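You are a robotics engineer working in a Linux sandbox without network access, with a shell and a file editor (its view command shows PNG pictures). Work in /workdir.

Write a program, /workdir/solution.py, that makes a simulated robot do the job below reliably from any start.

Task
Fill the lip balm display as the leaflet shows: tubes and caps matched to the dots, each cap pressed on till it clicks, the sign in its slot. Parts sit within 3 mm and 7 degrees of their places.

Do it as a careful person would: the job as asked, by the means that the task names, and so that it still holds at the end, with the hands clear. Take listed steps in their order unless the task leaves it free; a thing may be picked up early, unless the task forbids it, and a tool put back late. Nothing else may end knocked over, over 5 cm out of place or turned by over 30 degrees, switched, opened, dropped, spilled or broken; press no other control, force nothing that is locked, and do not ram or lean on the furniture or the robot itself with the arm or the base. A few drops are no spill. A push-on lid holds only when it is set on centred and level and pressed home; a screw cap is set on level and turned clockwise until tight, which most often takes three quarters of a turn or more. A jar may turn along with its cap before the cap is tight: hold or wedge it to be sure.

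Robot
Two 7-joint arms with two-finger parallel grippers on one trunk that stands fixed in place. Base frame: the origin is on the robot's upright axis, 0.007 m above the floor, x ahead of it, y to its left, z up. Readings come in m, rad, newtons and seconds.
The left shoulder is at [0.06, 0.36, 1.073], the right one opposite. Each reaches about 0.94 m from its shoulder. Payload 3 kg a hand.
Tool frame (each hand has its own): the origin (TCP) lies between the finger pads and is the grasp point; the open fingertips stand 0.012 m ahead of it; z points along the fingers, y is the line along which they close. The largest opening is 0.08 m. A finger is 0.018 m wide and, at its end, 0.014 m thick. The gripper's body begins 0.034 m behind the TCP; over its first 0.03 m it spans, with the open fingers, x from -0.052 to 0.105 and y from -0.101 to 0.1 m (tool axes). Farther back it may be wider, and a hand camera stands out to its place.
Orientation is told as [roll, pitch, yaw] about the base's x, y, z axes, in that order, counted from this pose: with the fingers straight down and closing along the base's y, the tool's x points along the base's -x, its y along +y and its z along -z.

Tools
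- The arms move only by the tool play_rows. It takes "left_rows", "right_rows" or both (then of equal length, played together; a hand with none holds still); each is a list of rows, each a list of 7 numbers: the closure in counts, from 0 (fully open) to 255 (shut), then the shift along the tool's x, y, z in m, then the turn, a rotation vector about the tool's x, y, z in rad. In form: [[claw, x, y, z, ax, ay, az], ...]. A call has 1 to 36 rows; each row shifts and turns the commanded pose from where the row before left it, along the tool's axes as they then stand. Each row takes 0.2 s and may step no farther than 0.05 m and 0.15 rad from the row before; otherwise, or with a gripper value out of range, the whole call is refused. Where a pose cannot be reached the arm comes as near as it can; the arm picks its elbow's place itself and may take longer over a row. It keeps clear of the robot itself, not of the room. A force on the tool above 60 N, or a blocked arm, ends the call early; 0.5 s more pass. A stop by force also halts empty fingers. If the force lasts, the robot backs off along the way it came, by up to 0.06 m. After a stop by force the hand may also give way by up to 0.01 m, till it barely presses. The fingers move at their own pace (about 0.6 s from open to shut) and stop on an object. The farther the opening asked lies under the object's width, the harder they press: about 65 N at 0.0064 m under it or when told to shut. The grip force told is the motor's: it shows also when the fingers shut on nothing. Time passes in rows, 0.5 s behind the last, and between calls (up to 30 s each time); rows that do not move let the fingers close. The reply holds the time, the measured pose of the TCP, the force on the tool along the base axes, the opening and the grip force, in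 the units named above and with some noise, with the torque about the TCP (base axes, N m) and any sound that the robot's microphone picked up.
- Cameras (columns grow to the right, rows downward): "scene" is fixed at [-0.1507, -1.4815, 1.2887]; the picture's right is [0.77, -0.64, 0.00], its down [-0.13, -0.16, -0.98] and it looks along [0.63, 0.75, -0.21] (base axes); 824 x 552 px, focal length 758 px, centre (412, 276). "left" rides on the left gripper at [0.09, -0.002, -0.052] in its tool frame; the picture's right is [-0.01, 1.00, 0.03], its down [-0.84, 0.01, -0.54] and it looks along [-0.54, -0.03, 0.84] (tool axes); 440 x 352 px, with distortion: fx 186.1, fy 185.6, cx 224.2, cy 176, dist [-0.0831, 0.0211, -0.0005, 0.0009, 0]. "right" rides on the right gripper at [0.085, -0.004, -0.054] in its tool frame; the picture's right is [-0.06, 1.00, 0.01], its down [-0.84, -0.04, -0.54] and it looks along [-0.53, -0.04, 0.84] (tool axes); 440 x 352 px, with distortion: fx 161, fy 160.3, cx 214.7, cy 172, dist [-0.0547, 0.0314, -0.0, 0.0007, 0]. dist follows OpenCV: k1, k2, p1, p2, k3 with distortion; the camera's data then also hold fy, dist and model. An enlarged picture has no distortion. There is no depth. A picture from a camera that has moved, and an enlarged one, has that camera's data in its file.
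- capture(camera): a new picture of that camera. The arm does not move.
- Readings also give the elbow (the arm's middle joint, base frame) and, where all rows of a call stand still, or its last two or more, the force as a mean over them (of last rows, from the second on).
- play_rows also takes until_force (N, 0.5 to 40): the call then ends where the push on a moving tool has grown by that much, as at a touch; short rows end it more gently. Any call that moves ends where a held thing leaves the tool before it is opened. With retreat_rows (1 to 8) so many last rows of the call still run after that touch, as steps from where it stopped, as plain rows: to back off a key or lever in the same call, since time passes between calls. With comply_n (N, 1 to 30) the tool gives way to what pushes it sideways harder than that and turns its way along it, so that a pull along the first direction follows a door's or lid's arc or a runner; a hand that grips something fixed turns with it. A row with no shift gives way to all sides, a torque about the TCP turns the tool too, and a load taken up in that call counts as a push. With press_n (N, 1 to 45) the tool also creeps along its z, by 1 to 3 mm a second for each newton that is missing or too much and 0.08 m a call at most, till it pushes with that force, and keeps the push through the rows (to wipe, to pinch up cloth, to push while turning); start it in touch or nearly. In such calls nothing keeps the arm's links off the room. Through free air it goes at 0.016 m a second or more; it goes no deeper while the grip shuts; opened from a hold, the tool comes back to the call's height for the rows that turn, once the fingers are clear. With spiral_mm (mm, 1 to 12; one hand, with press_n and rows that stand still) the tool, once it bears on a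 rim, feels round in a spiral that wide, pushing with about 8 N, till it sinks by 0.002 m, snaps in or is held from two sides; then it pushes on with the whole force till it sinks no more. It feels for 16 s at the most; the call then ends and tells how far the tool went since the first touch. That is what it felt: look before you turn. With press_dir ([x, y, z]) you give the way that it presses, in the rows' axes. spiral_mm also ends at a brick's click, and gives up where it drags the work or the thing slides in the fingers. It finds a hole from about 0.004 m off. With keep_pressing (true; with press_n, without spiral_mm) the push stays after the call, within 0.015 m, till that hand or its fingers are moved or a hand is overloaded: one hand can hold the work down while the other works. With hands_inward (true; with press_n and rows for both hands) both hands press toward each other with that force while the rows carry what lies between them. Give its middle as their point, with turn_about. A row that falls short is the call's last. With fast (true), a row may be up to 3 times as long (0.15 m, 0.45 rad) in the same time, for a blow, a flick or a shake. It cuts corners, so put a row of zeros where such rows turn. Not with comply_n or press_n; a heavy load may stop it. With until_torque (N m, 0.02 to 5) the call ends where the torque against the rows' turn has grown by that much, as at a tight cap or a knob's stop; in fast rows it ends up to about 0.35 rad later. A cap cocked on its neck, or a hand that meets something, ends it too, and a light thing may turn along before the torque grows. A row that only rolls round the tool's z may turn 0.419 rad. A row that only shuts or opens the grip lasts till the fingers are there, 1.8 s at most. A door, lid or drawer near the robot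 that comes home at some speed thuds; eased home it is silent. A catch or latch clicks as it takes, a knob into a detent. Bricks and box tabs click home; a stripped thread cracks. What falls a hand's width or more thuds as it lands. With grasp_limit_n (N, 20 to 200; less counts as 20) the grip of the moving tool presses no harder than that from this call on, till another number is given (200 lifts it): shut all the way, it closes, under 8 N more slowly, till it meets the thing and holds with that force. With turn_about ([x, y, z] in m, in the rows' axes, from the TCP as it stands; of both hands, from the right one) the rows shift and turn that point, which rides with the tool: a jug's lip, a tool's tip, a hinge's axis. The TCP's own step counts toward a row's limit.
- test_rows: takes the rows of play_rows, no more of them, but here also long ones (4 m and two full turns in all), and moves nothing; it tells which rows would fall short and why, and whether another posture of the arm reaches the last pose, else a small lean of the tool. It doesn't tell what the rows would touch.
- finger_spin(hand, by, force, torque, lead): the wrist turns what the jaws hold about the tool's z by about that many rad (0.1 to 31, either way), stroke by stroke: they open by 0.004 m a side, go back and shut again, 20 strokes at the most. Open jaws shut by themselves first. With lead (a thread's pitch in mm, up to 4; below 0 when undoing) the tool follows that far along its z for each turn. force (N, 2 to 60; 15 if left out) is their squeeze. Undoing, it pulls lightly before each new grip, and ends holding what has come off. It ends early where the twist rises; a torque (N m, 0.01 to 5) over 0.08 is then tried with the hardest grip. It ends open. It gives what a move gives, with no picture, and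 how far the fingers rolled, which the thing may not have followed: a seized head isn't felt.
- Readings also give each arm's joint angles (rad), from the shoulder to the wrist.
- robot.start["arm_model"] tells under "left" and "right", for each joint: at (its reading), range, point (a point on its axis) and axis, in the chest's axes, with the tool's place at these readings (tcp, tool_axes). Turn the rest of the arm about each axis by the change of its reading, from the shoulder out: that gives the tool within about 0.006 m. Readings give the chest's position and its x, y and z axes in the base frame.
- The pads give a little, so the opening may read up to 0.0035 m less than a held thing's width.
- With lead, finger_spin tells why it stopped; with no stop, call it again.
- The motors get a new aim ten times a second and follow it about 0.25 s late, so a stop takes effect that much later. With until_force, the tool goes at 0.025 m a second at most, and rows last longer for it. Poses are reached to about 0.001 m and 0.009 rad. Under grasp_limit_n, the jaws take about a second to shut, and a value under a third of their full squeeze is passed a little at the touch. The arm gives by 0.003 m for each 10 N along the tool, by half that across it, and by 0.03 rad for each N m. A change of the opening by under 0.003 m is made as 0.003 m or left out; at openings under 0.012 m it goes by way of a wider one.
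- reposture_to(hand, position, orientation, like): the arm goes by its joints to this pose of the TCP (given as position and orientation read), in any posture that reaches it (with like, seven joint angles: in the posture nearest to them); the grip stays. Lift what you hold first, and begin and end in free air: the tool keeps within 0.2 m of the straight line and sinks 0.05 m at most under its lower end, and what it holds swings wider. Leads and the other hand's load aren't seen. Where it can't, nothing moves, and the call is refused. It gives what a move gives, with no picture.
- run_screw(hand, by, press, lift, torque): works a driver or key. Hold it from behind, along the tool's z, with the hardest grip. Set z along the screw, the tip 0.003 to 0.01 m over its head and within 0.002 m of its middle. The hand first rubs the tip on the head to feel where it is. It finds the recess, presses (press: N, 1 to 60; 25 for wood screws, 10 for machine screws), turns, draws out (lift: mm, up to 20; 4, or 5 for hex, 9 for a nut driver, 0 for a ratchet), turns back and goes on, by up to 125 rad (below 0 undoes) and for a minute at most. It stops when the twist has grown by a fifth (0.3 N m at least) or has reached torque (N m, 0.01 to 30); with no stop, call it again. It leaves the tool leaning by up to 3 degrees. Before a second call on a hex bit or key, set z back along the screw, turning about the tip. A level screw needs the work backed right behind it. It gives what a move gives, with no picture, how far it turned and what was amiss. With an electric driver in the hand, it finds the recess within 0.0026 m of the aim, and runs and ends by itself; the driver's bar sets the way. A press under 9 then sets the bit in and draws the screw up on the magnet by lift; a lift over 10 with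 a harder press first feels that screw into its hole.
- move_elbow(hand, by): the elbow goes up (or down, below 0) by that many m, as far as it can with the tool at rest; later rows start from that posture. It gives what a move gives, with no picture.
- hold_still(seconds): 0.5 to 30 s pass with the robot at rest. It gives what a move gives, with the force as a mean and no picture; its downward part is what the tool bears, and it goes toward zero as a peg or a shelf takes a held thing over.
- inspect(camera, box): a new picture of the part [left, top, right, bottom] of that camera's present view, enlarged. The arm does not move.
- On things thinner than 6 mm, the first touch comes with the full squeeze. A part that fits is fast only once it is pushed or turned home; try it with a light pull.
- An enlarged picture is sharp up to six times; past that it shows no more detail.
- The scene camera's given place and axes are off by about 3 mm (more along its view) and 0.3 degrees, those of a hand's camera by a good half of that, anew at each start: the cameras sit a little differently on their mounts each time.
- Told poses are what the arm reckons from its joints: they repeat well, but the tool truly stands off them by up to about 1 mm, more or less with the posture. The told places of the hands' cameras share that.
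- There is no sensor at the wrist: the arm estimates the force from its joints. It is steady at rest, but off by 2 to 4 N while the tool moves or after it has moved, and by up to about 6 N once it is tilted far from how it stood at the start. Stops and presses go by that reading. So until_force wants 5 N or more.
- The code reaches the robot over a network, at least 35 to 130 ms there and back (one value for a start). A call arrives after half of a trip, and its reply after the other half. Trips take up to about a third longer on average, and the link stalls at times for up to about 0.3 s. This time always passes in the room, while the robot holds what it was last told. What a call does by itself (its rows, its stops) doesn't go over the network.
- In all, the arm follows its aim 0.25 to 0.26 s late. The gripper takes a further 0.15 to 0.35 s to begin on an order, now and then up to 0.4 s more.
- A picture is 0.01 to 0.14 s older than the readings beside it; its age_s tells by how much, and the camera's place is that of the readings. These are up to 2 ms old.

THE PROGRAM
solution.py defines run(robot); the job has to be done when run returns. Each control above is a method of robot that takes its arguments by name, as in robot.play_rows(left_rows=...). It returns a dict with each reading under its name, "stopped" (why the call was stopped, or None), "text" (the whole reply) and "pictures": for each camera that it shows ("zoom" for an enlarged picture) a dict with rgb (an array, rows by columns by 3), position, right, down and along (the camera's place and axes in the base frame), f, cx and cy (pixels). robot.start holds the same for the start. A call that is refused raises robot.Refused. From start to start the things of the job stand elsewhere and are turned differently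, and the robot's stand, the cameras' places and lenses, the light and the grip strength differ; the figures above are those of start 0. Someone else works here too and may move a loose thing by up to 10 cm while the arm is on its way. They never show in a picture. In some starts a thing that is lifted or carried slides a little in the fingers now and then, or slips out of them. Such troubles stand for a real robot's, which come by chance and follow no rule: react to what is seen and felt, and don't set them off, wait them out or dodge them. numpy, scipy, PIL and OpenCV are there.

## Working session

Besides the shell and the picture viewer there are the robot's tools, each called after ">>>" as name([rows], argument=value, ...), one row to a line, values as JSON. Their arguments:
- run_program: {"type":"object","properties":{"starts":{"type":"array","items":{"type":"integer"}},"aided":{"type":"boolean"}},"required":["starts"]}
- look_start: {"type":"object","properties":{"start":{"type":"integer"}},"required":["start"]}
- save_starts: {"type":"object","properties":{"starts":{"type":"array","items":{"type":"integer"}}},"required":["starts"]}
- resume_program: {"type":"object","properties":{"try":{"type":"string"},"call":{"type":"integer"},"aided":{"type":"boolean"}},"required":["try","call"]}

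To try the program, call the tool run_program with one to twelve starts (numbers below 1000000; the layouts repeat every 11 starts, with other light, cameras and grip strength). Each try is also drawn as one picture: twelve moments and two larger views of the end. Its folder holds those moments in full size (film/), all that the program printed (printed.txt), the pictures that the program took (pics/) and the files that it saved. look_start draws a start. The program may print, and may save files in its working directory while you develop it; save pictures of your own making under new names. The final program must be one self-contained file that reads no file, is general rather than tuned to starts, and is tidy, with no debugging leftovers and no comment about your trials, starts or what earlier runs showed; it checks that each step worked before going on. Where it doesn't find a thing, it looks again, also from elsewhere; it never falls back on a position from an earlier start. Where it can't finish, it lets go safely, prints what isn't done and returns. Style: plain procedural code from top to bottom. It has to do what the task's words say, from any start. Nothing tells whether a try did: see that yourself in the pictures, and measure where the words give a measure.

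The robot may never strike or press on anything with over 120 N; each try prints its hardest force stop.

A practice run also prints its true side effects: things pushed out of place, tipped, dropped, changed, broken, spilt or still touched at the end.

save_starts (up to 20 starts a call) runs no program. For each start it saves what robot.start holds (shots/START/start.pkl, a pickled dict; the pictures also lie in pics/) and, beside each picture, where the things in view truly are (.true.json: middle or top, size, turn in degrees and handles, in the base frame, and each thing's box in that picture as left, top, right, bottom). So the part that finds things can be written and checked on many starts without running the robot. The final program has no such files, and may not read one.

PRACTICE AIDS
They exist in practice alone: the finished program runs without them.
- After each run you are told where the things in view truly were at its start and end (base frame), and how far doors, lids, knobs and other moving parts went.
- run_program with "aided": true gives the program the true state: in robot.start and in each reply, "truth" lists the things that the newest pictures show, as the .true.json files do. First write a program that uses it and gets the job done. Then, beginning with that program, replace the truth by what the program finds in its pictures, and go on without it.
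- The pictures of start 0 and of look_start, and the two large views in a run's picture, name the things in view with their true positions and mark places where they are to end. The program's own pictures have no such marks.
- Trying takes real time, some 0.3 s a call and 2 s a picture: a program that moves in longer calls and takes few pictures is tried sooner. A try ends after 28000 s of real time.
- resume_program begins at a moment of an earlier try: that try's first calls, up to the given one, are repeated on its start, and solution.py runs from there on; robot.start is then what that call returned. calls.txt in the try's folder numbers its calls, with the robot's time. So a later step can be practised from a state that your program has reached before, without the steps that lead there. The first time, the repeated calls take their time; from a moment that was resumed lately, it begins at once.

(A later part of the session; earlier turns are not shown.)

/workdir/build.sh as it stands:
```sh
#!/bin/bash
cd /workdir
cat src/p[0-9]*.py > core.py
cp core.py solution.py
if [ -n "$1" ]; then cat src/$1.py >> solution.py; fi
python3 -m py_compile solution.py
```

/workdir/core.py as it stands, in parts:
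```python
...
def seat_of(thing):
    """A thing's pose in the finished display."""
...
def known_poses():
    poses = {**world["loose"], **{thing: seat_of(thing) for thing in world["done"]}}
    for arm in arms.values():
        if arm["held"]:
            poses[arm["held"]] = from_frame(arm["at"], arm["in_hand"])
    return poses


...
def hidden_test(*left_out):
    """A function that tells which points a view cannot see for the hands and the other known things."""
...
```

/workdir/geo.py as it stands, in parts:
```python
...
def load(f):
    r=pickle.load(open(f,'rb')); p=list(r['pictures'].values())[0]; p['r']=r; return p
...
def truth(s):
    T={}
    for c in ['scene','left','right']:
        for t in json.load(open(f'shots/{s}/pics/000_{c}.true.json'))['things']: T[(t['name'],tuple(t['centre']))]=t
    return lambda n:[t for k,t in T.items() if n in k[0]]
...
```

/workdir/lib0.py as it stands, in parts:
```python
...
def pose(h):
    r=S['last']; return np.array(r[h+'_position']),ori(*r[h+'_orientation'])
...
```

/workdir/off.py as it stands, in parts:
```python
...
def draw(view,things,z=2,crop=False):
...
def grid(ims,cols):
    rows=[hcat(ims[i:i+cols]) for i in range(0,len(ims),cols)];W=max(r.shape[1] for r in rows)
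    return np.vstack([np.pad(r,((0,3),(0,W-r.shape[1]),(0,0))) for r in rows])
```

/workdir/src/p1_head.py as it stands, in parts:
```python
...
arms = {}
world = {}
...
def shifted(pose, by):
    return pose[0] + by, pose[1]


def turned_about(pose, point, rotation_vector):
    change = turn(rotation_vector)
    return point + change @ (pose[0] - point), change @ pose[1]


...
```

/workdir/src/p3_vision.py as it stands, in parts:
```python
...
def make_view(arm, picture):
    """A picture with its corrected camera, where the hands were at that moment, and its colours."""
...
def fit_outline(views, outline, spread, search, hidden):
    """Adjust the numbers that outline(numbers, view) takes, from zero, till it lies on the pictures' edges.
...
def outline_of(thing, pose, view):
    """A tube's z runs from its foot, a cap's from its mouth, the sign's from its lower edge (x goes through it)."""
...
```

```bash
cd /workdir && ls runs/ | tr '\n' ' '; ls runs/007_start1; cat runs/007_start1/printed.txt | cut -c1-220 | head -120
```

```text
002_start1 003_start1 004_start10 005_start1 006_start0 006_start10 006_start12 006_start16 006_start2 006_start3 006_start4 006_start5 006_start6 006_start7 006_start8 006_start9 007_start1 calls.txt
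film
film.png
pics
printed.txt
snaps.pkl
solution.py
[4] calibrate_camera #1 left [ 0.09  0.92 -3.18]
[6] calibrate_camera #2 right [-1.47  0.85 -0.55]
[16] survey #14 mat=0.7591 k=0.9433 stand=[786.11 -40.41 758.16] -8.0 loose=15 lying=[]
[16] plan_part #14 ('tube', 'red') cost=0.4 left p=[793.25 172.48 803.58] spin=-50 tilt=15 stretch=0.634
[40] take #16 ('tube', 'red') w=14.4 in_hand=[ 9.48 -0.   43.4 ] ang=-14.9
[42] measure_in_hand #17 in_hand=[ 7.28 -0.38 44.1 ] ang=-13.5
[44] measure_in_hand #18 in_hand=[ 7.88 -0.24 43.83] ang=-12.9
[47] line_up #18 off=[ 0.16 -0.32  3.75] vs seat=[0. 0. 0.] left p=[801.9  23.8 851.3] spin=-30 tilt=14 stretch=0.682
[49] push_in #18 True off=[  0.42  -0.16 -20.09] F=[ 1.2 -1.5  0.9]
[52] confirm_seated #19 ('tube', 'red') [-0.49  0.55  0.05] [-1.15  0.92]
[52] plan_part #19 ('cap', 'red') cost=0.6 right p=[ 731.84 -294.56  775.52] spin=60 tilt=20 stretch=0.562
[70] take #21 ('cap', 'red') w=14.8 in_hand=[ 4.64 -0.   16.17] ang=-20.1
[74] measure_in_hand #22 in_hand=[ 5.9   0.07 16.54] ang=-31.2
[75] measure_in_hand #24 in_hand=[ 4.97 -0.2  17.26] ang=-31.4
[78] line_up #24 off=[-0.31 -0.11  7.45] vs seat=[-1.44 -0.39 -3.35] right p=[799.4  17.  869. ] spin=40 tilt=31 stretch=0.654
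[81] push_in #24 False off=[ 0.73  0.16 -9.75] F=[-0.4  0.8  9.7]
[84] measure_in_hand #26 in_hand=[ 5.04 -0.23 17.26] ang=-31.6
[86] line_up #26 off=[-0.04 -0.29  6.83] vs seat=[-0.69 -0.36 -3.31] right p=[800.4  16.6 868.5] spin=40 tilt=31 stretch=0.654
[90] push_in #26 False off=[ 0.44 -0.26 -9.8 ] F=[-1.1  1.3  0.5]
[107] feel_in #26 spiral
[108] push_in #26 True off=[  0.7    0.74 -14.89] F=[ 0.2 -0.2  9.6]
[113] plan_press #26 ('cap', 'red') cost=3.2 right p=[807.11  21.35 866.13] spin=30 tilt=15 stretch=0.701
Trouble: the red cap is not seen in its place
[136] survey #39 mat=0.7591 k=0.9433 stand=[785.99 -40.29 758.24] -8.0 loose=14 lying=[]
[136] plan_part #39 ('cap', 'red') cost=4.7 right p=[804.41  20.87 850.02] spin=50 tilt=20 stretch=0.690
[162] take #41 ('cap', 'red') w=14.8 in_hand=[ 4.13  0.   16.73] ang=-19.5
[163] measure_in_hand #42 in_hand=[ 3.1  -0.14 17.57] ang=-19.7
[165] measure_in_hand #44 in_hand=[ 3.12 -0.14 17.53] ang=-19.3
[168] line_up #44 off=[0.16 0.39 4.31] vs seat=[ 0.5   0.76 -0.01] right p=[803.5  19.7 869.7] spin=40 tilt=19 stretch=0.686
[170] push_in #44 True off=[  0.06   0.62 -16.53] F=[-1.2  1.3  3.3]
[172] plan_press #44 ('cap', 'red') cost=3.2 right p=[807.33  21.58 866.34] spin=30 tilt=15 stretch=0.701
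Trouble: the red cap is not seen in its place
[192] survey #57 mat=0.7591 k=0.9433 stand=[786.1  -40.4  758.33] -8.0 loose=14 lying=[]
[192] plan_part #57 ('cap', 'red') cost=4.7 right p=[804.75  21.12 850.18] spin=60 tilt=20 stretch=0.695
[217] take #59 ('cap', 'red') w=14.8 in_hand=[ 4.08  0.   16.16] ang=-19.4
[219] measure_in_hand #60 in_hand=[ 6.36  0.21 16.02] ang=-32.6
[221] measure_in_hand #62 in_hand=[ 3.75  0.01 16.09] ang=-18.8
[223] measure_in_hand #64 in_hand=[ 4.09 -0.02 15.81] ang=-18.7
[226] line_up #64 off=[ 0.79 -0.24  8.05] vs seat=[-0.08 -0.21 -3.01] right p=[804.8  18.9 869. ] spin=40 tilt=18 stretch=0.689
[228] push_in #64 True off=[  1.13   0.53 -13.72] F=[-0.2  1.7  6.4]
[232] plan_press #64 ('cap', 'red') cost=3.2 right p=[807.17  21.38 866.19] spin=30 tilt=15 stretch=0.701
Trouble: the red cap is not seen in its place
[252] survey #77 mat=0.7591 k=0.9433 stand=[786.23 -40.24 758.15] -8.0 loose=14 lying=[]
[252] plan_part #77 ('cap', 'red') cost=4.7 right p=[804.63  20.68 849.73] spin=60 tilt=20 stretch=0.695
[277] take #79 ('cap', 'red') w=15.2 in_hand=[ 3.95 -0.   15.71] ang=-19.6
[279] measure_in_hand #80 in_hand=[ 5.32  0.06 16.05] ang=-30.8
[282] measure_in_hand #82 in_hand=[ 4.99 -0.16 16.41] ang=-31.4
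[285] line_up #82 off=[-0.17 -0.43  6.28] vs seat=[-0.9  -0.38 -3.31] right p=[800.7  17.1 867.2] spin=40 tilt=30 stretch=0.657
[288] push_in #82 True off=[  0.33  -0.34 -10.5 ] F=[-0.5  0.4  6.6]
[293] plan_press #82 ('cap', 'red') cost=3.2 right p=[807.19  21.61 866.06] spin=30 tilt=15 stretch=0.701
[296] confirm_seated #83 ('cap', 'red') [ 0.32  0.19 -1.77] [0.18 0.41]
[302]    press [-1.1  0.5  4.7] [808.1  22.2 864.4]
[304]    press [-2.1 -0.1  9.6] [809.3  22.8 864.5]
[305]    press [-2.6 -0.3 13.3] [810.3  23.3 864.2]
[307]    press [-3.  -0.4 16.9] [810.7  23.6 864.2]
[308]    press [-3.  -0.6 20.2] [811.4  24.1 864.3]
[310]    press [-2.4 -0.6 25.1] [813.   24.2 864.6]
[311]    press [-2.1 -0.6 29.1] [813.8  24.8 864.2]
[313]    press [-2.3 -0.2 32.1] [815.   26.1 864.3]
[315]    press [-2.1 -0.3 35.7] [815.4  26.4 864.2]
Trouble: the red cap did not click
[335] survey #95 mat=0.7591 k=0.9433 stand=[786.22 -40.34 758.28] -8.0 loose=13 lying=[]
[335] plan_press #95 ('cap', 'red') cost=5.9 left p=[807.54  18.1  866.14] spin=-30 tilt=10 stretch=0.700
[349] confirm_seated #96 ('cap', 'red') [-0.38  1.12 -2.74] [0.79 0.27]
[354]    press [ 0.  -0.8  6.4] [808.4  19.  864.4]
[356]    press [-0.6 -1.  10.9] [809.   18.6 863.8]
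[357]    press [-1.9 -0.5 12.5] [809.8  17.9 863.9]
[359]    press [-1.3  0.1 17.2] [809.8  17.4 863.8]
[361]    press [-4.3  0.8 21. ] [810.5  17.1 863.5]
[362]    press [-4.4  1.1 24.6] [810.6  16.6 863.4]
[364]    press [-4.  -1.6 30.4] [811.7  15.7 863.4]
[365]    press [-4.2 -1.2 35.7] [812.3  15.1 863.1]
[367]    REPLY ['heard: snap']
[367]    press [-4.7 -2.3 38.6] [813.1  14.8 862.9]
Trouble: the red cap did not click
[387] survey #108 mat=0.7591 k=0.9433 stand=[786.48 -40.38 758.31] -8.1 loose=13 lying=[]
[387] plan_press #108 ('cap', 'red') cost=6.0 left p=[807.83  18.05 866.17] spin=-30 tilt=10 stretch=0.700
Trouble: the red cap is not seen in its place
Not done: red cap, sign
[406] real 363 cpu 41 pictures 110
```

```bash
cd /workdir && cat off.py geo.py sheet.py; python3 -c "
import json
d=json.load(open('shots/1/pics/000_scene.true.json')) if False else None
"; ls shots/1 shots/1/pics
```

```text
import pickle,numpy as np,cv2,core as C
from geo import truth,STARTS,hcat
np.set_printoptions(precision=2,suppress=True,linewidth=170)
def getview(h,f):
    r=pickle.load(open(f,'rb')); rd=dict(r['readings']); rd['text']=''
    C.note(rd)
    return C.make_view(C.arms[h],r['pictures']['zoom'])
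def setup(s):
    d=f'runs/006_start{s}/'; g=truth(s)
    C.world.update(mat=0.75,scale=0.96,stand=None,loose={},done=set(),clicks=0,far=0)
    for h,side in (('left',1),('right',-1)):
        m=pickle.load(open(d+f'pad_{h}.pkl','rb'))['mount']; l,_,rr=np.linalg.svd(m['R'])
        C.arms[h]=dict(name=h,side=side,shoulder=np.array([0.06,0.36*side,1.073]),held=None,camera_axes=l@rr,camera_place=m['t'],camera_shift=np.zeros(3),white=np.ones(3),width=0.08)
    for h,arm in C.arms.items():
        v=getview(h,d+f'pad_{h}.pkl');T=v['tool']
        n,share,cnt=C.fit_outline([v],lambda n,view:C.pad_outline((T[0]+v['axes']@n,T[1]),arm['width']),[0.001,0.001,0.003],0.006,lambda v,p:np.zeros(len(p),bool))
        arm['camera_shift']=-arm['camera_axes']@n
        C.balance_white(getview(h,d+f'wide_{h}.pkl'))
    return d,g
def draw(view,things,z=2,crop=False):
    im=np.clip(255*(view['rgb']/255)**0.75,0,255).astype(np.uint8)[:,:,::-1]
    im=cv2.resize(im,None,fx=z,fy=z,interpolation=cv2.INTER_CUBIC)
    for thing,pose in things.items():
        strokes=C.outline_of(thing,pose,view)
        n,e,vis,found=C.match_outline(view,strokes,3,C.hidden_test(thing))
        px=C.project(view,np.concatenate([s[0] for s in strokes]))
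        for p,q,v,f in zip(px,e,vis,found):
            if not np.all(np.abs(p)<5000): continue
            ok=f and np.linalg.norm(p-q)<1.3
            cv2.circle(im,tuple(np.round(((p+0.5)*z-0.5)*4).astype(int).tolist()),4,(0,255,0) if ok else (0,0,255) if v else (255,128,0),-1,cv2.LINE_AA,2)
    if crop:
        lo=np.maximum((px.min(0)-12)*z,0).astype(int);hi=((px.max(0)+12)*z).astype(int); im=im[lo[1]:hi[1],lo[0]:hi[0]]
    return im[::-1,::-1].copy()
def grid(ims,cols):
    rows=[hcat(ims[i:i+cols]) for i in range(0,len(ims),cols)];W=max(r.shape[1] for r in rows)
    return np.vstack([np.pad(r,((0,3),(0,W-r.shape[1]),(0,0))) for r in rows])
import pickle,numpy as np,cv2
from lib0 import ori
def load(f):
    r=pickle.load(open(f,'rb')); p=list(r['pictures'].values())[0]; p['r']=r; return p
def Rc(p): return np.array([p['right'],p['down'],p['along']]).T
def proj(p,X):
    Y=(np.asarray(X)-p['position'])@Rc(p); return np.stack([p['cx']+p['f']*Y[...,0]/Y[...,2],p['cy']+p['f']*Y[...,1]/Y[...,2]],-1)
def ray(p,uv):
    uv=np.asarray(uv,float); d=np.stack([(uv[...,0]-p['cx'])/p['f'],(uv[...,1]-p['cy'])/p['f'],np.ones(uv.shape[:-1])],-1)@Rc(p).T; return d/np.linalg.norm(d,axis=-1,keepdims=True)
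def ortho(p,O,ex,ey,xr,yr,res,grid=0.01,gam=0.6):
    xs=np.arange(xr[0],xr[1],res);ys=np.arange(yr[0],yr[1],res)
    X=np.asarray(O)+xs[None,:,None]*np.asarray(ex)+ys[:,None,None]*np.asarray(ey)
    uv=proj(p,X).astype(np.float32)
    im=cv2.remap(p['rgb'][:,:,::-1].copy(),uv[...,0],uv[...,1],cv2.INTER_CUBIC)
    im=np.clip(255*(im/255.)**gam,0,255).astype(np.uint8); o=im.copy()
    for g in np.arange(np.ceil(xr[0]/grid),xr[1]/grid):
        u=int(round((g*grid-xr[0])/res)); cv2.line(o,(u,0),(u,im.shape[0]),(0,255,0),1); cv2.putText(im,str(int(round(g*grid*1000))),(u+1,10),0,0.35,(0,0,255),1); cv2.putText(o,str(int(round(g*grid*1000))),(u+1,10),0,0.35,(0,0,255),1)
    for g in np.arange(np.ceil(yr[0]/grid),yr[1]/grid):
        v=int(round((g*grid-yr[0])/res)); cv2.line(o,(0,v),(im.shape[1],v),(0,255,0),1); cv2.putText(im,str(int(round(g*grid*1000))),(1,v-1),0,0.35,(0,0,255),1); cv2.putText(o,str(int(round(g*grid*1000))),(1,v-1),0,0.35,(0,0,255),1)
    return cv2.addWeighted(im,0.7,o,0.3,0)
def hcat(ims):
    H=max(i.shape[0] for i in ims); return np.hstack([np.pad(i,((0,H-i.shape[0]),(0,4),(0,0))) for i in ims])
import json
def truth(s):
    T={}
    for c in ['scene','left','right']:
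        for t in json.load(open(f'shots/{s}/pics/000_{c}.true.json'))['things']: T[(t['name'],tuple(t['centre']))]=t
    return lambda n:[t for k,t in T.items() if n in k[0]]
STARTS=[0,2,3,4,5,6,7,8,9,10,12,16]
import sys,cv2,numpy as np,glob,os
# sheet.py out cols scale files...
out,cols,sc=sys.argv[1],int(sys.argv[2]),float(sys.argv[3]);ims=[]
for f in sys.argv[4:]:
    im=cv2.imread(f)
    if im.shape[1]==440: im=im[::-1,::-1]
    im=cv2.resize(im,(int(440*sc),int(352*sc)),interpolation=cv2.INTER_CUBIC if sc>1 else cv2.INTER_AREA)
    im=np.clip(255*(im/255.)**0.8,0,255).astype(np.uint8)
    cv2.putText(im,os.path.basename(f)[:-4],(4,16),0,0.5,(0,0,255),1);ims.append(im)
while len(ims)%cols: ims.append(ims[0]*0)
cv2.imwrite(out,np.vstack([np.hstack(ims[i:i+cols]) for i in range(0,len(ims),cols)]))
shots/1:
pics
start.pkl

shots/1/pics:
000_left.json
000_left.png
000_left.true.json
000_right.json
000_right.png
000_right.true.json
000_scene.json
000_scene.png
000_scene.true.json
```

```bash
cd /workdir && awk 'NR<4' runs/007_start1/calls.txt | cut -c1-250; grep -n -E " (29[0-9]|30[0-9]|31[0-9])\.[0-9]" runs/007_start1/calls.txt | cut -c1-200 | head -40
```

```text
1 2.2 s play_rows
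2 2.3 s inspect
3 4.1 s play_rows
207:207 290.2 s play_rows
208:208 291.6 s play_rows
209:209 292.8 s play_rows
210:210 295.0 s play_rows
211:211 296.2 s play_rows
212:212 296.3 s inspect
213:213 298.9 s play_rows
214:214 300.3 s play_rows
215:215 301.9 s play_rows
216:216 303.5 s play_rows
217:217 305.1 s play_rows
218:218 306.6 s play_rows
219:219 308.2 s play_rows
220:220 309.8 s play_rows
221:221 311.4 s play_rows
222:222 313.0 s play_rows
223:223 314.6 s play_rows
224:224 317.8 s play_rows
```

```bash
cd /workdir && python3 sheet.py v/a.png 4 0.9 runs/007_start1/pics/0{18,19,23,24,26,27,83,96}_zoom.png; ls runs/007_start1/pics | head -5; ls runs/007_start1/film
```

```text
000_left.json
000_left.png
000_right.json
000_right.png
000_scene.json
00_0s.png
01_16s.png
02_44s.png
03_62s.png
04_85s.png
05_120s.png
06_162s.png
07_192s.png
08_242s.png
09_290s.png
10_362s.png
11_406s.png[ WARN:0@0.031] global loadsave.cpp:275 findDecoder imread_('runs/007_start1/pics/024_zoom.png'): can't open/read file: check file path/integrity
Traceback (most recent call last):
  File "/workdir/sheet.py", line 6, in <module>
    if im.shape[1]==440: im=im[::-1,::-1]
       ^^^^^^^^
AttributeError: 'NoneType' object has no attribute 'shape'
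```

```bash
cd /workdir && ls runs/007_start1/pics | grep zoom.png | head -30 | tr '\n' ' '; ls runs/007_start1/pics | grep zoom.png | wc -l
```

```text
002_zoom.png 004_zoom.png 007_zoom.png 009_zoom.png 010_zoom.png 011_zoom.png 013_zoom.png 014_zoom.png 016_zoom.png 018_zoom.png 019_zoom.png 020_zoom.png 022_zoom.png 023_zoom.png 025_zoom.png 029_zoom.png 032_zoom.png 040_zoom.png 043_zoom.png 050_zoom.png 054_zoom.png 057_zoom.png 066_zoom.png 068_zoom.png 069_zoom.png 077_zoom.png 078_zoom.png 093_zoom.png 099_zoom.png 100_zoom.png 110
```

```bash
cd /workdir && cat runs/007_start1/pics/002_zoom.json; cat > snap.py <<'EOF'
"""load(run, i): restore world/arms at picture i of a debug run and return its view."""
import pickle,glob,json,copy,numpy as np,cv2,core as C
from off import draw,grid
np.set_printoptions(precision=2,suppress=True,linewidth=190)
_c={}
def run(r):
    d=(glob.glob(f'runs/{r}') or glob.glob(f'runs/{r}*'))[0]
    if d not in _c: _c[d]=pickle.load(open(d+'/snaps.pkl','rb')),sorted(glob.glob(d+'/pics/*_zoom.png'),key=lambda f:int(f.split('/')[-1].split('_')[0]))
    return _c[d]
def load(r,i):
    S,F=run(r); w,a,name,caller,clock=copy.deepcopy(S[i])
    C.world.clear();C.world.update(w);C.arms.clear();C.arms.update(a)
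    p=json.load(open(F[i][:-4]+'.json')); p['rgb']=cv2.imread(F[i])[:,:,::-1].copy()
    return C.make_view(C.arms[name],p)
def callers(r): return [(i,s[2],s[3]) for i,s in enumerate(run(r)[0])]
EOF
./build.sh; python3 -c "
from snap import *
print(callers('007')[15:30])
ims=[]
for i in (18,19,22,24,26,27,83,96):
    v=load('007',i); P={t:p for t,p in C.known_poses().items() if t[1]=='red'}
    ims.append(draw(v,P,z=1))
cv2.imwrite('v/a.png',grid(ims,4))
"
```

```text
{"position": [0.4952, 0.1755, 1.0406], "right": [-0.0103, 0.9979, -0.064], "down": [0.9995, 0.0122, 0.0292], "along": [0.0299, -0.0636, -0.9975], "f": 290.9, "cx": 217.7, "cy": 7.2, "age_s": 0.015}[(15, 'left', 'do_part>approach'), (16, 'left', 'approach>look_at'), (17, 'left', 'fit_part>look_at'), (18, 'left', 'line_up>look_at'), (19, 'left', 'confirm_seated>look_at'), (20, 'right', 'do_part>approach'), (21, 'right', 'approach>look_at'), (22, 'right', 'fit_part>look_at'), (23, 'right', 'line_up>look_at'), (24, 'right', 'line_up>look_at'), (25, 'right', 'line_up>look_at'), (26, 'right', 'line_up>look_at'), (27, 'right', 'confirm_seated>look_at'), (28, 'left', 'survey>overview'), (29, 'left', 'survey>overview')]
```

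View /workdir/v/a.png

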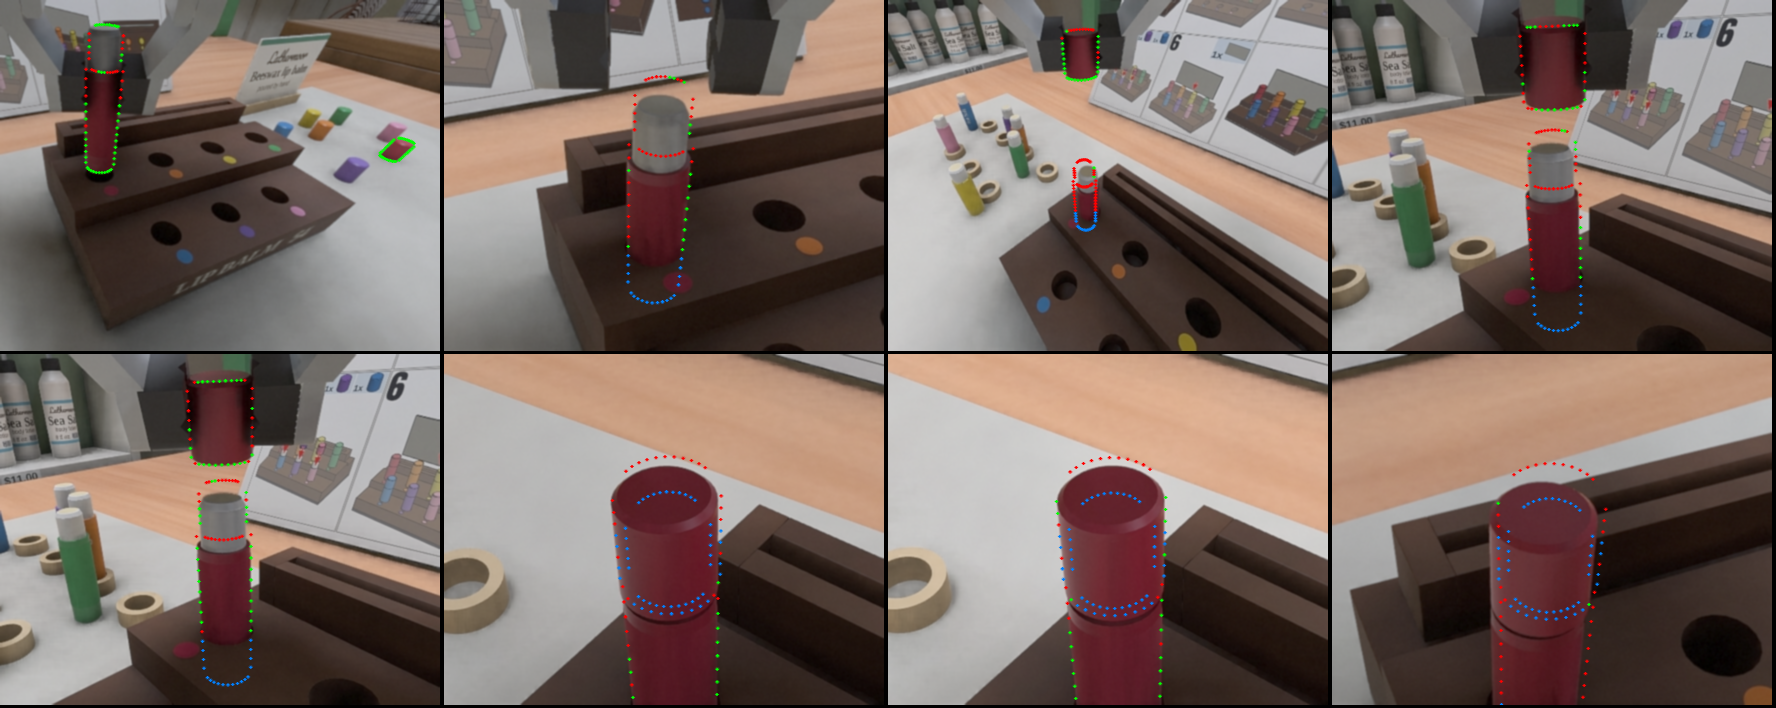

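```bash
cd /workdir && python3 -c "
from geo import *
for s in (1,0,2,3,4,5):
    g=truth(s)
    print(s)
    for n in ('red','stand','sign','mat'):
        for t in g(n): print('   ',{k:v for k,v in t.items() if k!='box'})
" | cut -c1-220 | head -50
```

```text
1
    {'name': 'lip balm display stand', 'centre': [0.787, -0.039, 0.786], 'size': [0.17, 0.113, 0.056], 'yaw': -98.0, 'tilt': 0, 'foot_top_z': [0.758, 0.814]}
    {'name': 'header sign', 'centre': [0.872, -0.28, 0.8], 'size': [0.132, 0.002, 0.083], 'yaw': 86.0, 'tilt': 0, 'foot_top_z': [0.758, 0.841]}
0
    {'name': 'lip balm display stand', 'centre': [0.767, -0.03, 0.771], 'size': [0.175, 0.117, 0.057], 'yaw': -112.0, 'tilt': 0, 'foot_top_z': [0.742, 0.8]}
    {'name': 'header sign', 'centre': [0.831, -0.288, 0.785], 'size': [0.136, 0.002, 0.086], 'yaw': 85.0, 'tilt': 0, 'foot_top_z': [0.742, 0.828]}
2
    {'name': 'lip balm display stand', 'centre': [0.781, -0.065, 0.779], 'size': [0.179, 0.119, 0.059], 'yaw': -86.0, 'tilt': 0, 'foot_top_z': [0.749, 0.808]}
    {'name': 'header sign', 'centre': [0.871, -0.317, 0.793], 'size': [0.139, 0.002, 0.087], 'yaw': 85.0, 'tilt': 0, 'foot_top_z': [0.749, 0.837]}
3
    {'name': 'lip balm display stand', 'centre': [0.766, 0.146, 0.768], 'size': [0.166, 0.111, 0.054], 'yaw': -104.0, 'tilt': 0, 'foot_top_z': [0.741, 0.795]}
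    {'name': 'header sign', 'centre': [0.866, -0.101, 0.781], 'size': [0.129, 0.002, 0.081], 'yaw': 105.0, 'tilt': 0, 'foot_top_z': [0.741, 0.822]}
4
    {'name': 'lip balm display stand', 'centre': [0.789, -0.059, 0.768], 'size': [0.166, 0.111, 0.054], 'yaw': -88.0, 'tilt': 0, 'foot_top_z': [0.741, 0.795]}
    {'name': 'header sign', 'centre': [0.851, -0.303, 0.781], 'size': [0.129, 0.002, 0.081], 'yaw': 84.0, 'tilt': 0, 'foot_top_z': [0.741, 0.822]}
5
    {'name': 'lip balm display stand', 'centre': [0.806, 0.038, 0.778], 'size': [0.169, 0.112, 0.055], 'yaw': -108.0, 'tilt': 0, 'foot_top_z': [0.751, 0.806]}
    {'name': 'header sign', 'centre': [0.865, -0.219, 0.792], 'size': [0.131, 0.002, 0.082], 'yaw': 90.0, 'tilt': 0, 'foot_top_z': [0.751, 0.833]}
```

```bash
cd /workdir && python3 -c "
from geo import *
for s in (1,2,3):
    g=truth(s)
    print(s)
    for n in ('tube','cap'):
        for t in g(n)[:3]: print('   ',{k:v for k,v in t.items() if k!='box'})
" | cut -c1-220 | head -50; cat t_find.py
```

```text
1
    {'name': 'open lip balm tube', 'centre': [0.794, 0.172, 0.789], 'size': [0.015, 0.015, 0.06], 'yaw': 98.0, 'tilt': 0, 'foot_top_z': [0.758, 0.819]}
    {'name': 'open lip balm tube', 'centre': [0.839, 0.158, 0.789], 'size': [0.015, 0.015, 0.06], 'yaw': -33.0, 'tilt': 0, 'foot_top_z': [0.758, 0.819]}
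    {'name': 'open lip balm tube', 'centre': [0.757, 0.129, 0.789], 'size': [0.015, 0.015, 0.06], 'yaw': 79.0, 'tilt': 0, 'foot_top_z': [0.758, 0.819]}
    {'name': 'lip balm cap', 'centre': [0.733, -0.292, 0.768], 'size': [0.016, 0.016, 0.018], 'yaw': -12.0, 'tilt': 0, 'foot_top_z': [0.758, 0.777]}
    {'name': 'lip balm cap', 'centre': [0.793, -0.263, 0.768], 'size': [0.016, 0.016, 0.018], 'yaw': 147.0, 'tilt': 0, 'foot_top_z': [0.758, 0.777]}
    {'name': 'lip balm cap', 'centre': [0.815, -0.284, 0.768], 'size': [0.016, 0.016, 0.018], 'yaw': -39.0, 'tilt': 0, 'foot_top_z': [0.758, 0.777]}
2
    {'name': 'open lip balm tube', 'centre': [0.83, 0.206, 0.781], 'size': [0.016, 0.016, 0.064], 'yaw': 36.0, 'tilt': 0, 'foot_top_z': [0.749, 0.813]}
    {'name': 'open lip balm tube', 'centre': [0.777, 0.201, 0.781], 'size': [0.016, 0.016, 0.064], 'yaw': 22.0, 'tilt': 0, 'foot_top_z': [0.749, 0.813]}
    {'name': 'open lip balm tube', 'centre': [0.752, 0.128, 0.781], 'size': [0.016, 0.016, 0.064], 'yaw': -92.0, 'tilt': 0, 'foot_top_z': [0.749, 0.813]}
    {'name': 'lip balm cap', 'centre': [0.804, -0.244, 0.759], 'size': [0.016, 0.016, 0.019], 'yaw': -143.0, 'tilt': 0, 'foot_top_z': [0.749, 0.769]}
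    {'name': 'lip balm cap', 'centre': [0.784, -0.379, 0.759], 'size': [0.016, 0.016, 0.019], 'yaw': 60.0, 'tilt': 0, 'foot_top_z': [0.749, 0.769]}
    {'name': 'lip balm cap', 'centre': [0.734, -0.29, 0.759], 'size': [0.016, 0.016, 0.019], 'yaw': 77.0, 'tilt': 0, 'foot_top_z': [0.749, 0.769]}
3
    {'name': 'open lip balm tube', 'centre': [0.812, 0.296, 0.77], 'size': [0.015, 0.015, 0.059], 'yaw': -9.0, 'tilt': 0, 'foot_top_z': [0.741, 0.8]}
    {'name': 'open lip balm tube', 'centre': [0.797, 0.347, 0.77], 'size': [0.015, 0.015, 0.059], 'yaw': -14.0, 'tilt': 0, 'foot_top_z': [0.741, 0.8]}
    {'name': 'open lip balm tube', 'centre': [0.758, 0.278, 0.77], 'size': [0.015, 0.015, 0.059], 'yaw': -57.0, 'tilt': 0, 'foot_top_z': [0.741, 0.8]}
    {'name': 'lip balm cap', 'centre': [0.749, -0.086, 0.75], 'size': [0.015, 0.015, 0.018], 'yaw': -110.0, 'tilt': 0, 'foot_top_z': [0.741, 0.759]}
    {'name': 'lip balm cap', 'centre': [0.838, -0.078, 0.75], 'size': [0.015, 0.015, 0.018], 'yaw': 151.0, 'tilt': 0, 'foot_top_z': [0.741, 0.759]}
    {'name': 'lip balm cap', 'centre': [0.827, -0.112, 0.75], 'size': [0.015, 0.015, 0.018], 'yaw': -169.0, 'tilt': 0, 'foot_top_z': [0.741, 0.759]}
from off import *
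import time,sys
W={}
for s in STARTS:
    d,g=setup(s); t=time.time()
    V=[getview(h,d+f'{n}_{h}.pkl') for n in ('wide','stand') for h in C.arms]
    ok=C.measure_kit(V); st=g('stand')[0]
    C.follow_stand(V); ok2=C.find_things(V)
    w=C.world
    errs=[]
    for th,p in w['loose'].items():
        c=C.placed(p,(0,0,C.LENGTH[th[0]]/2)); T=np.array([x['centre'] for x in g(th[0])]); e=(c-T[np.linalg.norm(T-c,axis=1).argmin()])*1e3
        errs.append(np.linalg.norm(e))
        if np.linalg.norm(e)>2.5 or not C.is_upright(p): print('   ',th,e,p[1][:,2])
    print(s,ok,ok2,len(w['loose']),'k',round(w['scale']/(st['size'][0]/0.18),4),'mat',round((w['mat']-st['foot_top_z'][0])*1e3,2),(w['stand'][0][:2]-st['centre'][:2])*1e3,round(np.degrees(C.yaw_of(w['stand'][1]))-st['yaw']-90,1),'max',round(max(errs),1),round(time.time()-t,1))
    W[s]=({k:v for k,v in w.items()},{h:dict(a) for h,a in C.arms.items()})
pickle.dump(W,open('v/worlds.pkl','wb'))
```

```bash
cd /workdir && cat > t_dims.py <<'EOF'
from snap import *
def fitdims(views,thing,pose,names,spread_pose,search=0.004):
    base={n:getattr(C,n) for n in names}
    hid=C.hidden_test(thing)
    def outline(n,view):
        for k,x in zip(names,n[5:]): setattr(C,k,base[k]+x)
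        p=C.shifted(C.turned_about(pose,pose[0],pose[1]@np.r_[n[3:5],0]),n[:3])
        return C.outline_of(thing,p,view)
    n,share,cnt=C.fit_outline(views,outline,list(spread_pose)+[0.6]*len(names),search,hid)
    out={k:round(base[k]+x,2) for k,x in zip(names,n[5:])}
    p=C.shifted(C.turned_about(pose,pose[0],pose[1]@np.r_[n[3:5],0]),n[:3])
    outline(n,views[0]); im=[draw(v,{thing:p},z=3,crop=True) for v in views]
    for k in names: setattr(C,k,base[k])
    return n[:5]*[1e3,1e3,1e3,57.3,57.3],out,round(share,2),im
if __name__=='__main__':
    ims=[]
    T=('tube','red');K=('cap','red')
    tn=['TUBE_RADIUS','TUBE_BODY','TUBE_LENGTH','NECK_RADIUS']
    v=load('007',16); r=fitdims([v],T,C.world['loose'][T],tn,[.002,.002,.0002,0,0]); print(r[:3]); ims+=r[3]
    C.HOLE_DEPTH=20
    for i in (19,24,26,44):
        v=load('007',i); r=fitdims([v],T,C.seat_of(T),tn,[.0005,.0005,.0002,.02,.02]); print(i,r[:3]); ims+=r[3]
    v=load('007',21); r=fitdims([v],K,C.world['loose'][K],['CAP_RADIUS','CAP_LENGTH'],[.002,.002,.0002,0,0]); print(r[:3]); ims+=r[3]
    for i in (27,83,96):
        v=load('007',i); r=fitdims([v],K,C.seat_of(K),['CAP_RADIUS','CAP_LENGTH'],[.0005,.0005,.002,.01,.01]); print(i,r[:3]); ims+=r[3]
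    cv2.imwrite('v/a.png',grid(ims,9))
EOF
python3 t_dims.py
```

```text
(array([0.26, 0.14, 0.  , 0.  , 0.  ]), {'TUBE_RADIUS': np.float64(8.05), 'TUBE_BODY': np.float64(49.98), 'TUBE_LENGTH': np.float64(64.04), 'NECK_RADIUS': np.float64(6.73)}, np.float64(0.75))
19 (array([-0.04,  0.17, -0.03, -0.46, -0.36]), {'TUBE_RADIUS': np.float64(8.21), 'TUBE_BODY': np.float64(49.83), 'TUBE_LENGTH': np.float64(63.9), 'NECK_RADIUS': np.float64(6.74)}, np.float64(0.98))
24 (array([-0.15,  0.14, -0.  , -0.22, -0.36]), {'TUBE_RADIUS': np.float64(8.05), 'TUBE_BODY': np.float64(49.86), 'TUBE_LENGTH': np.float64(64.13), 'NECK_RADIUS': np.float64(6.66)}, np.float64(1.0))
26 (array([ 0.08, -0.03,  0.03, -0.28, -0.07]), {'TUBE_RADIUS': np.float64(8.0), 'TUBE_BODY': np.float64(49.98), 'TUBE_LENGTH': np.float64(64.25), 'NECK_RADIUS': np.float64(6.62)}, np.float64(1.0))
44 (array([ 0.17, -0.1 ,  0.02, -0.5 , -0.05]), {'TUBE_RADIUS': np.float64(8.01), 'TUBE_BODY': np.float64(49.97), 'TUBE_LENGTH': np.float64(64.18), 'NECK_RADIUS': np.float64(6.63)}, np.float64(1.0))
(array([-1.15, -0.38, -0.02,  0.  ,  0.  ]), {'CAP_RADIUS': np.float64(8.16), 'CAP_LENGTH': np.float64(19.39)}, np.float64(0.71))
27 (array([-0.07,  0.31,  1.91, -0.11, -0.03]), {'CAP_RADIUS': np.float64(8.23), 'CAP_LENGTH': np.float64(19.66)}, np.float64(0.56))
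83 (array([ 0.08,  0.09,  2.13, -0.03,  0.04]), {'CAP_RADIUS': np.float64(8.21), 'CAP_LENGTH': np.float64(19.68)}, np.float64(0.67))
96 (array([ 0.46,  0.69,  0.3 , -0.24,  0.15]), {'CAP_RADIUS': np.float64(8.31), 'CAP_LENGTH': np.float64(19.53)}, np.float64(0.71))
```

View /workdir/v/a.png

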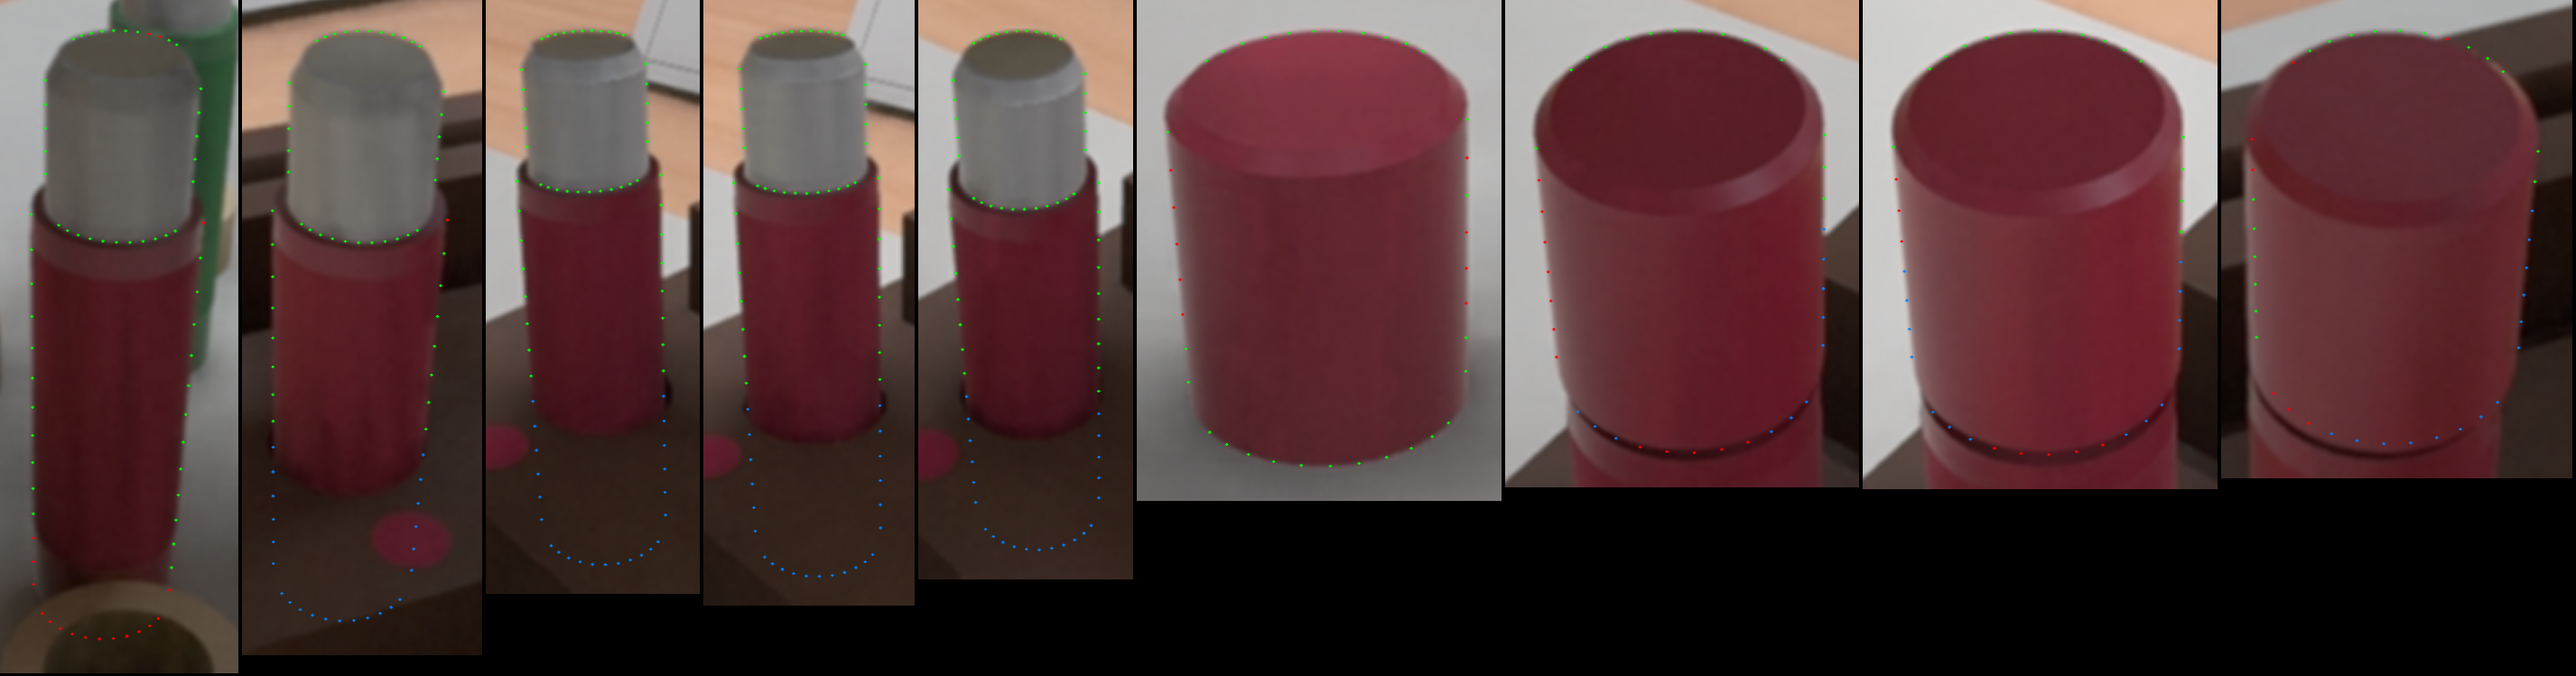

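```bash
cd /workdir && cat > solution.py <<'EOF'
import numpy as np
from scipy.spatial.transform import Rotation as R
np.set_printoptions(precision=2,suppress=True)
def show(t,r):
    print(t,r['clock'],np.array(r['right_position'])*1e3,np.degrees(r['right_orientation']),r['right_ft_force'],r['right_ft_torque'],r['stopped'],[l for l in r['text'].split('\n') if 'heard' in l or 'press' in l])
def run(robot):
    r=robot.start; show('start',r)
    A=R.from_euler('xyz',r['right_orientation']).as_matrix()@np.diag([-1,1,-1.])
    down=(np.array([0,0,-1.])@A)
    for n in (15,30,45,45):
        r=robot.play_rows(right_rows=[[255,0,0,0,0,0,0]]*4,press_n=n,press_dir=down.tolist(),keep_pressing=False); show(n,r)
        print(r['text'][:900] if n==45 else '')
        r=robot.hold_still(seconds=0.5); show('still',r)
    r=robot.play_rows(right_rows=[[255,*(-down*0.01).tolist(),0,0,0]]*3); show('up',r)
EOF
```

```text
(no output)
```

>>> resume_program(try="007_start1", call=214)

```text
start 1: the program ran to its end; ended at 312 s after 9 calls; force stops 0; side effects: wj balm red cap is still touched; picture: runs/008_start1/film.png
truly, at the start (base frame, m): lip balm display stand middle [0.787, -0.039, 0.786], turned -98.0 degrees; open lip balm tube middle [0.794, 0.172, 0.789], turned 98.0 degrees; open lip balm tube middle [0.839, 0.158, 0.789], turned -33.0 degrees; open lip balm tube middle [0.757, 0.129, 0.789], turned 79.0 degrees; open lip balm tube middle [0.818, 0.133, 0.789], turned 124.0 degrees; open lip balm tube middle [0.829, 0.277, 0.789], turned -45.0 degrees; open lip balm tube middle [0.846, 0.187, 0.789], turned 54.0 degrees; open lip balm tube middle [0.782, 0.236, 0.789], turned -155.0 degrees; header sign middle [0.872, -0.28, 0.8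], turned 86.0 degrees; lip balm cap middle [0.733, -0.292, 0.768], turned -12.0 degrees; lip balm cap middle [0.793, -0.263, 0.768], turned 147.0 degrees; lip balm cap middle [0.815, -0.284, 0.768], turned -39.0 degrees; lip balm cap middle [0.801, -0.331, 0.768], turned -44.0 degrees; lip balm cap middle [0.812, -0.215, 0.768], turned 47.0 degrees; lip balm cap middle [0.741, -0.205, 0.768], turned -52.0 degrees; lip balm cap middle [0.751, -0.338, 0.768], turned 105.0 degrees
truly, at the end (base frame, m): lip balm display stand middle [0.787, -0.039, 0.786], turned -98.0 degrees; open lip balm tube middle [0.805, 0.022, 0.814], turned 129.0 degrees; open lip balm tube middle [0.839, 0.158, 0.789], turned -33.0 degrees; open lip balm tube middle [0.757, 0.129, 0.789], turned 79.0 degrees; open lip balm tube middle [0.818, 0.133, 0.789], turned 124.0 degrees; open lip balm tube middle [0.829, 0.277, 0.789], turned -45.0 degrees; open lip balm tube middle [0.846, 0.187, 0.789], turned 54.0 degrees; open lip balm tube middle [0.782, 0.236, 0.789], turned -155.0 degrees; header sign middle [0.872, -0.28, 0.8], turned 86.0 degrees; lip balm cap middle [0.806, 0.023, 0.84], turned -79.0 degrees; lip balm cap middle [0.793, -0.263, 0.768], turned 147.0 degrees; lip balm cap middle [0.815, -0.284, 0.768], turned -39.0 degrees; lip balm cap middle [0.801, -0.331, 0.768], turned -44.0 degrees; lip balm cap middle [0.812, -0.215, 0.768], turned 47.0 degrees; lip balm cap middle [0.741, -0.205, 0.768], turned -52.0 degrees; lip balm cap middle [0.751, -0.338, 0.768], turned 105.0 degrees
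.4  22.8 863.8] [ -0.17 -15.58  30.19] [-3.4, -0.9, 28.7] [-0.19, 0.06, 0.18] None []

still 305.3 [809.4  22.8 863.8] [ -0.17 -15.58  30.19] [-3.4, -0.9, 28.9] [-0.2, 0.06, 0.18] None []
45 306.8 [811.6  23.8 863. ] [ -0.23 -16.1   30.19] [-5.6, -1.3, 42.2] [-0.23, 0.26, 0.0] None ['heard: snap']
clock: 306.8
left_position: [0.4994, 0.4006, 1.0411]
left_orientation: [0.002, 0.0, -0.002]
left_ft_force: [0.3, 0.1, 0.7]
left_mean force: [0.29, 0.14, 0.64]
left_ft_torque: [-0.16, 0.07, 0.01]
left_width: 0.0799
left_gripper_force: 0.1
left_joint angles: [-0.162, -0.279, 0.068, 2.457, 0.019, 0.963, -0.11]
left_elbow: [0.0531, 0.3529, 1.399]
right_position: [0.8116, 0.0238, 0.863]
right_orientation: [-0.004, -0.281, 0.527]
right_ft_force: [-5.6, -1.3, 42.2]
right_mean force: [-5.71, -1.61, 39.28]
right_ft_torque: [-0.23, 0.26, 0.0]
right_width: 0.0
right_gripper_force: 3.0
right_joint angles: [0.476, 1.14, -0.014, 0.883, 0.031, 0.84, -0.072]
right_elbow: [0.346, -0.2128, 1.13]
right joints allow a turn about the tool's z of: [2.269, -3.84]
chest position: [-0.0013, -0.0001, 1.073]
chest axes: [[1.0, 0.0, 0.0013], [0.0, 1.0, 0.0001], [-0.0013, -0.0001, 1.0]]
head pan, tilt: [-0.052, 0.68
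still 307.9 [812.1  23.6 863.1] [ -0.23 -16.21  30.19] [-4.0, -1.1, 42.0] [-0.22, 0.27, 0.0] None []
45 309.2 [812.8  24.  863. ] [ -0.29 -16.39  30.19] [-2.8, -1.1, 45.3] [-0.16, 0.28, 0.03] None []
clock: 309.2
left_position: [0.4994, 0.4006, 1.0411]
left_orientation: [0.002, 0.0, -0.002]
left_ft_force: [0.3, 0.2, 0.6]
left_mean force: [0.29, 0.19, 0.65]
left_ft_torque: [-0.17, 0.06, 0.02]
left_width: 0.0799
left_gripper_force: 0.0
left_joint angles: [-0.162, -0.279, 0.068, 2.457, 0.019, 0.963, -0.11]
left_elbow: [0.0531, 0.3529, 1.399]
right_position: [0.8128, 0.024, 0.863]
right_orientation: [-0.005, -0.286, 0.527]
right_ft_force: [-2.8, -1.1, 45.3]
right_mean force: [-3.6, -1.17, 44.39]
right_ft_torque: [-0.16, 0.28, 0.03]
right_width: 0.0
right_gripper_force: 3.6
right_joint angles: [0.476, 1.143, -0.014, 0.88, 0.031, 0.836, -0.072]
right_elbow: [0.3461, -0.2132, 1.129]
right joints allow a turn about the tool's z of: [2.269, -3.84]
chest position: [-0.0013, -0.0001, 1.073]
chest axes: [[1.0, 0.0, 0.0013], [0.0, 1.0, 0.0001], [-0.0013, -0.0001, 1.0]]
head pan, tilt: [-0.052, 0.
still 310.3 [812.7  24.  863. ] [ -0.29 -16.39  30.19] [-2.9, -1.1, 45.2] [-0.17, 0.28, 0.03] None []
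up 311.5 [807.4  22.3 863.2] [ -0.11 -14.9   30.08] [-0.6, 0.3, 7.8] [-0.04, 0.11, 0.14] None []
```

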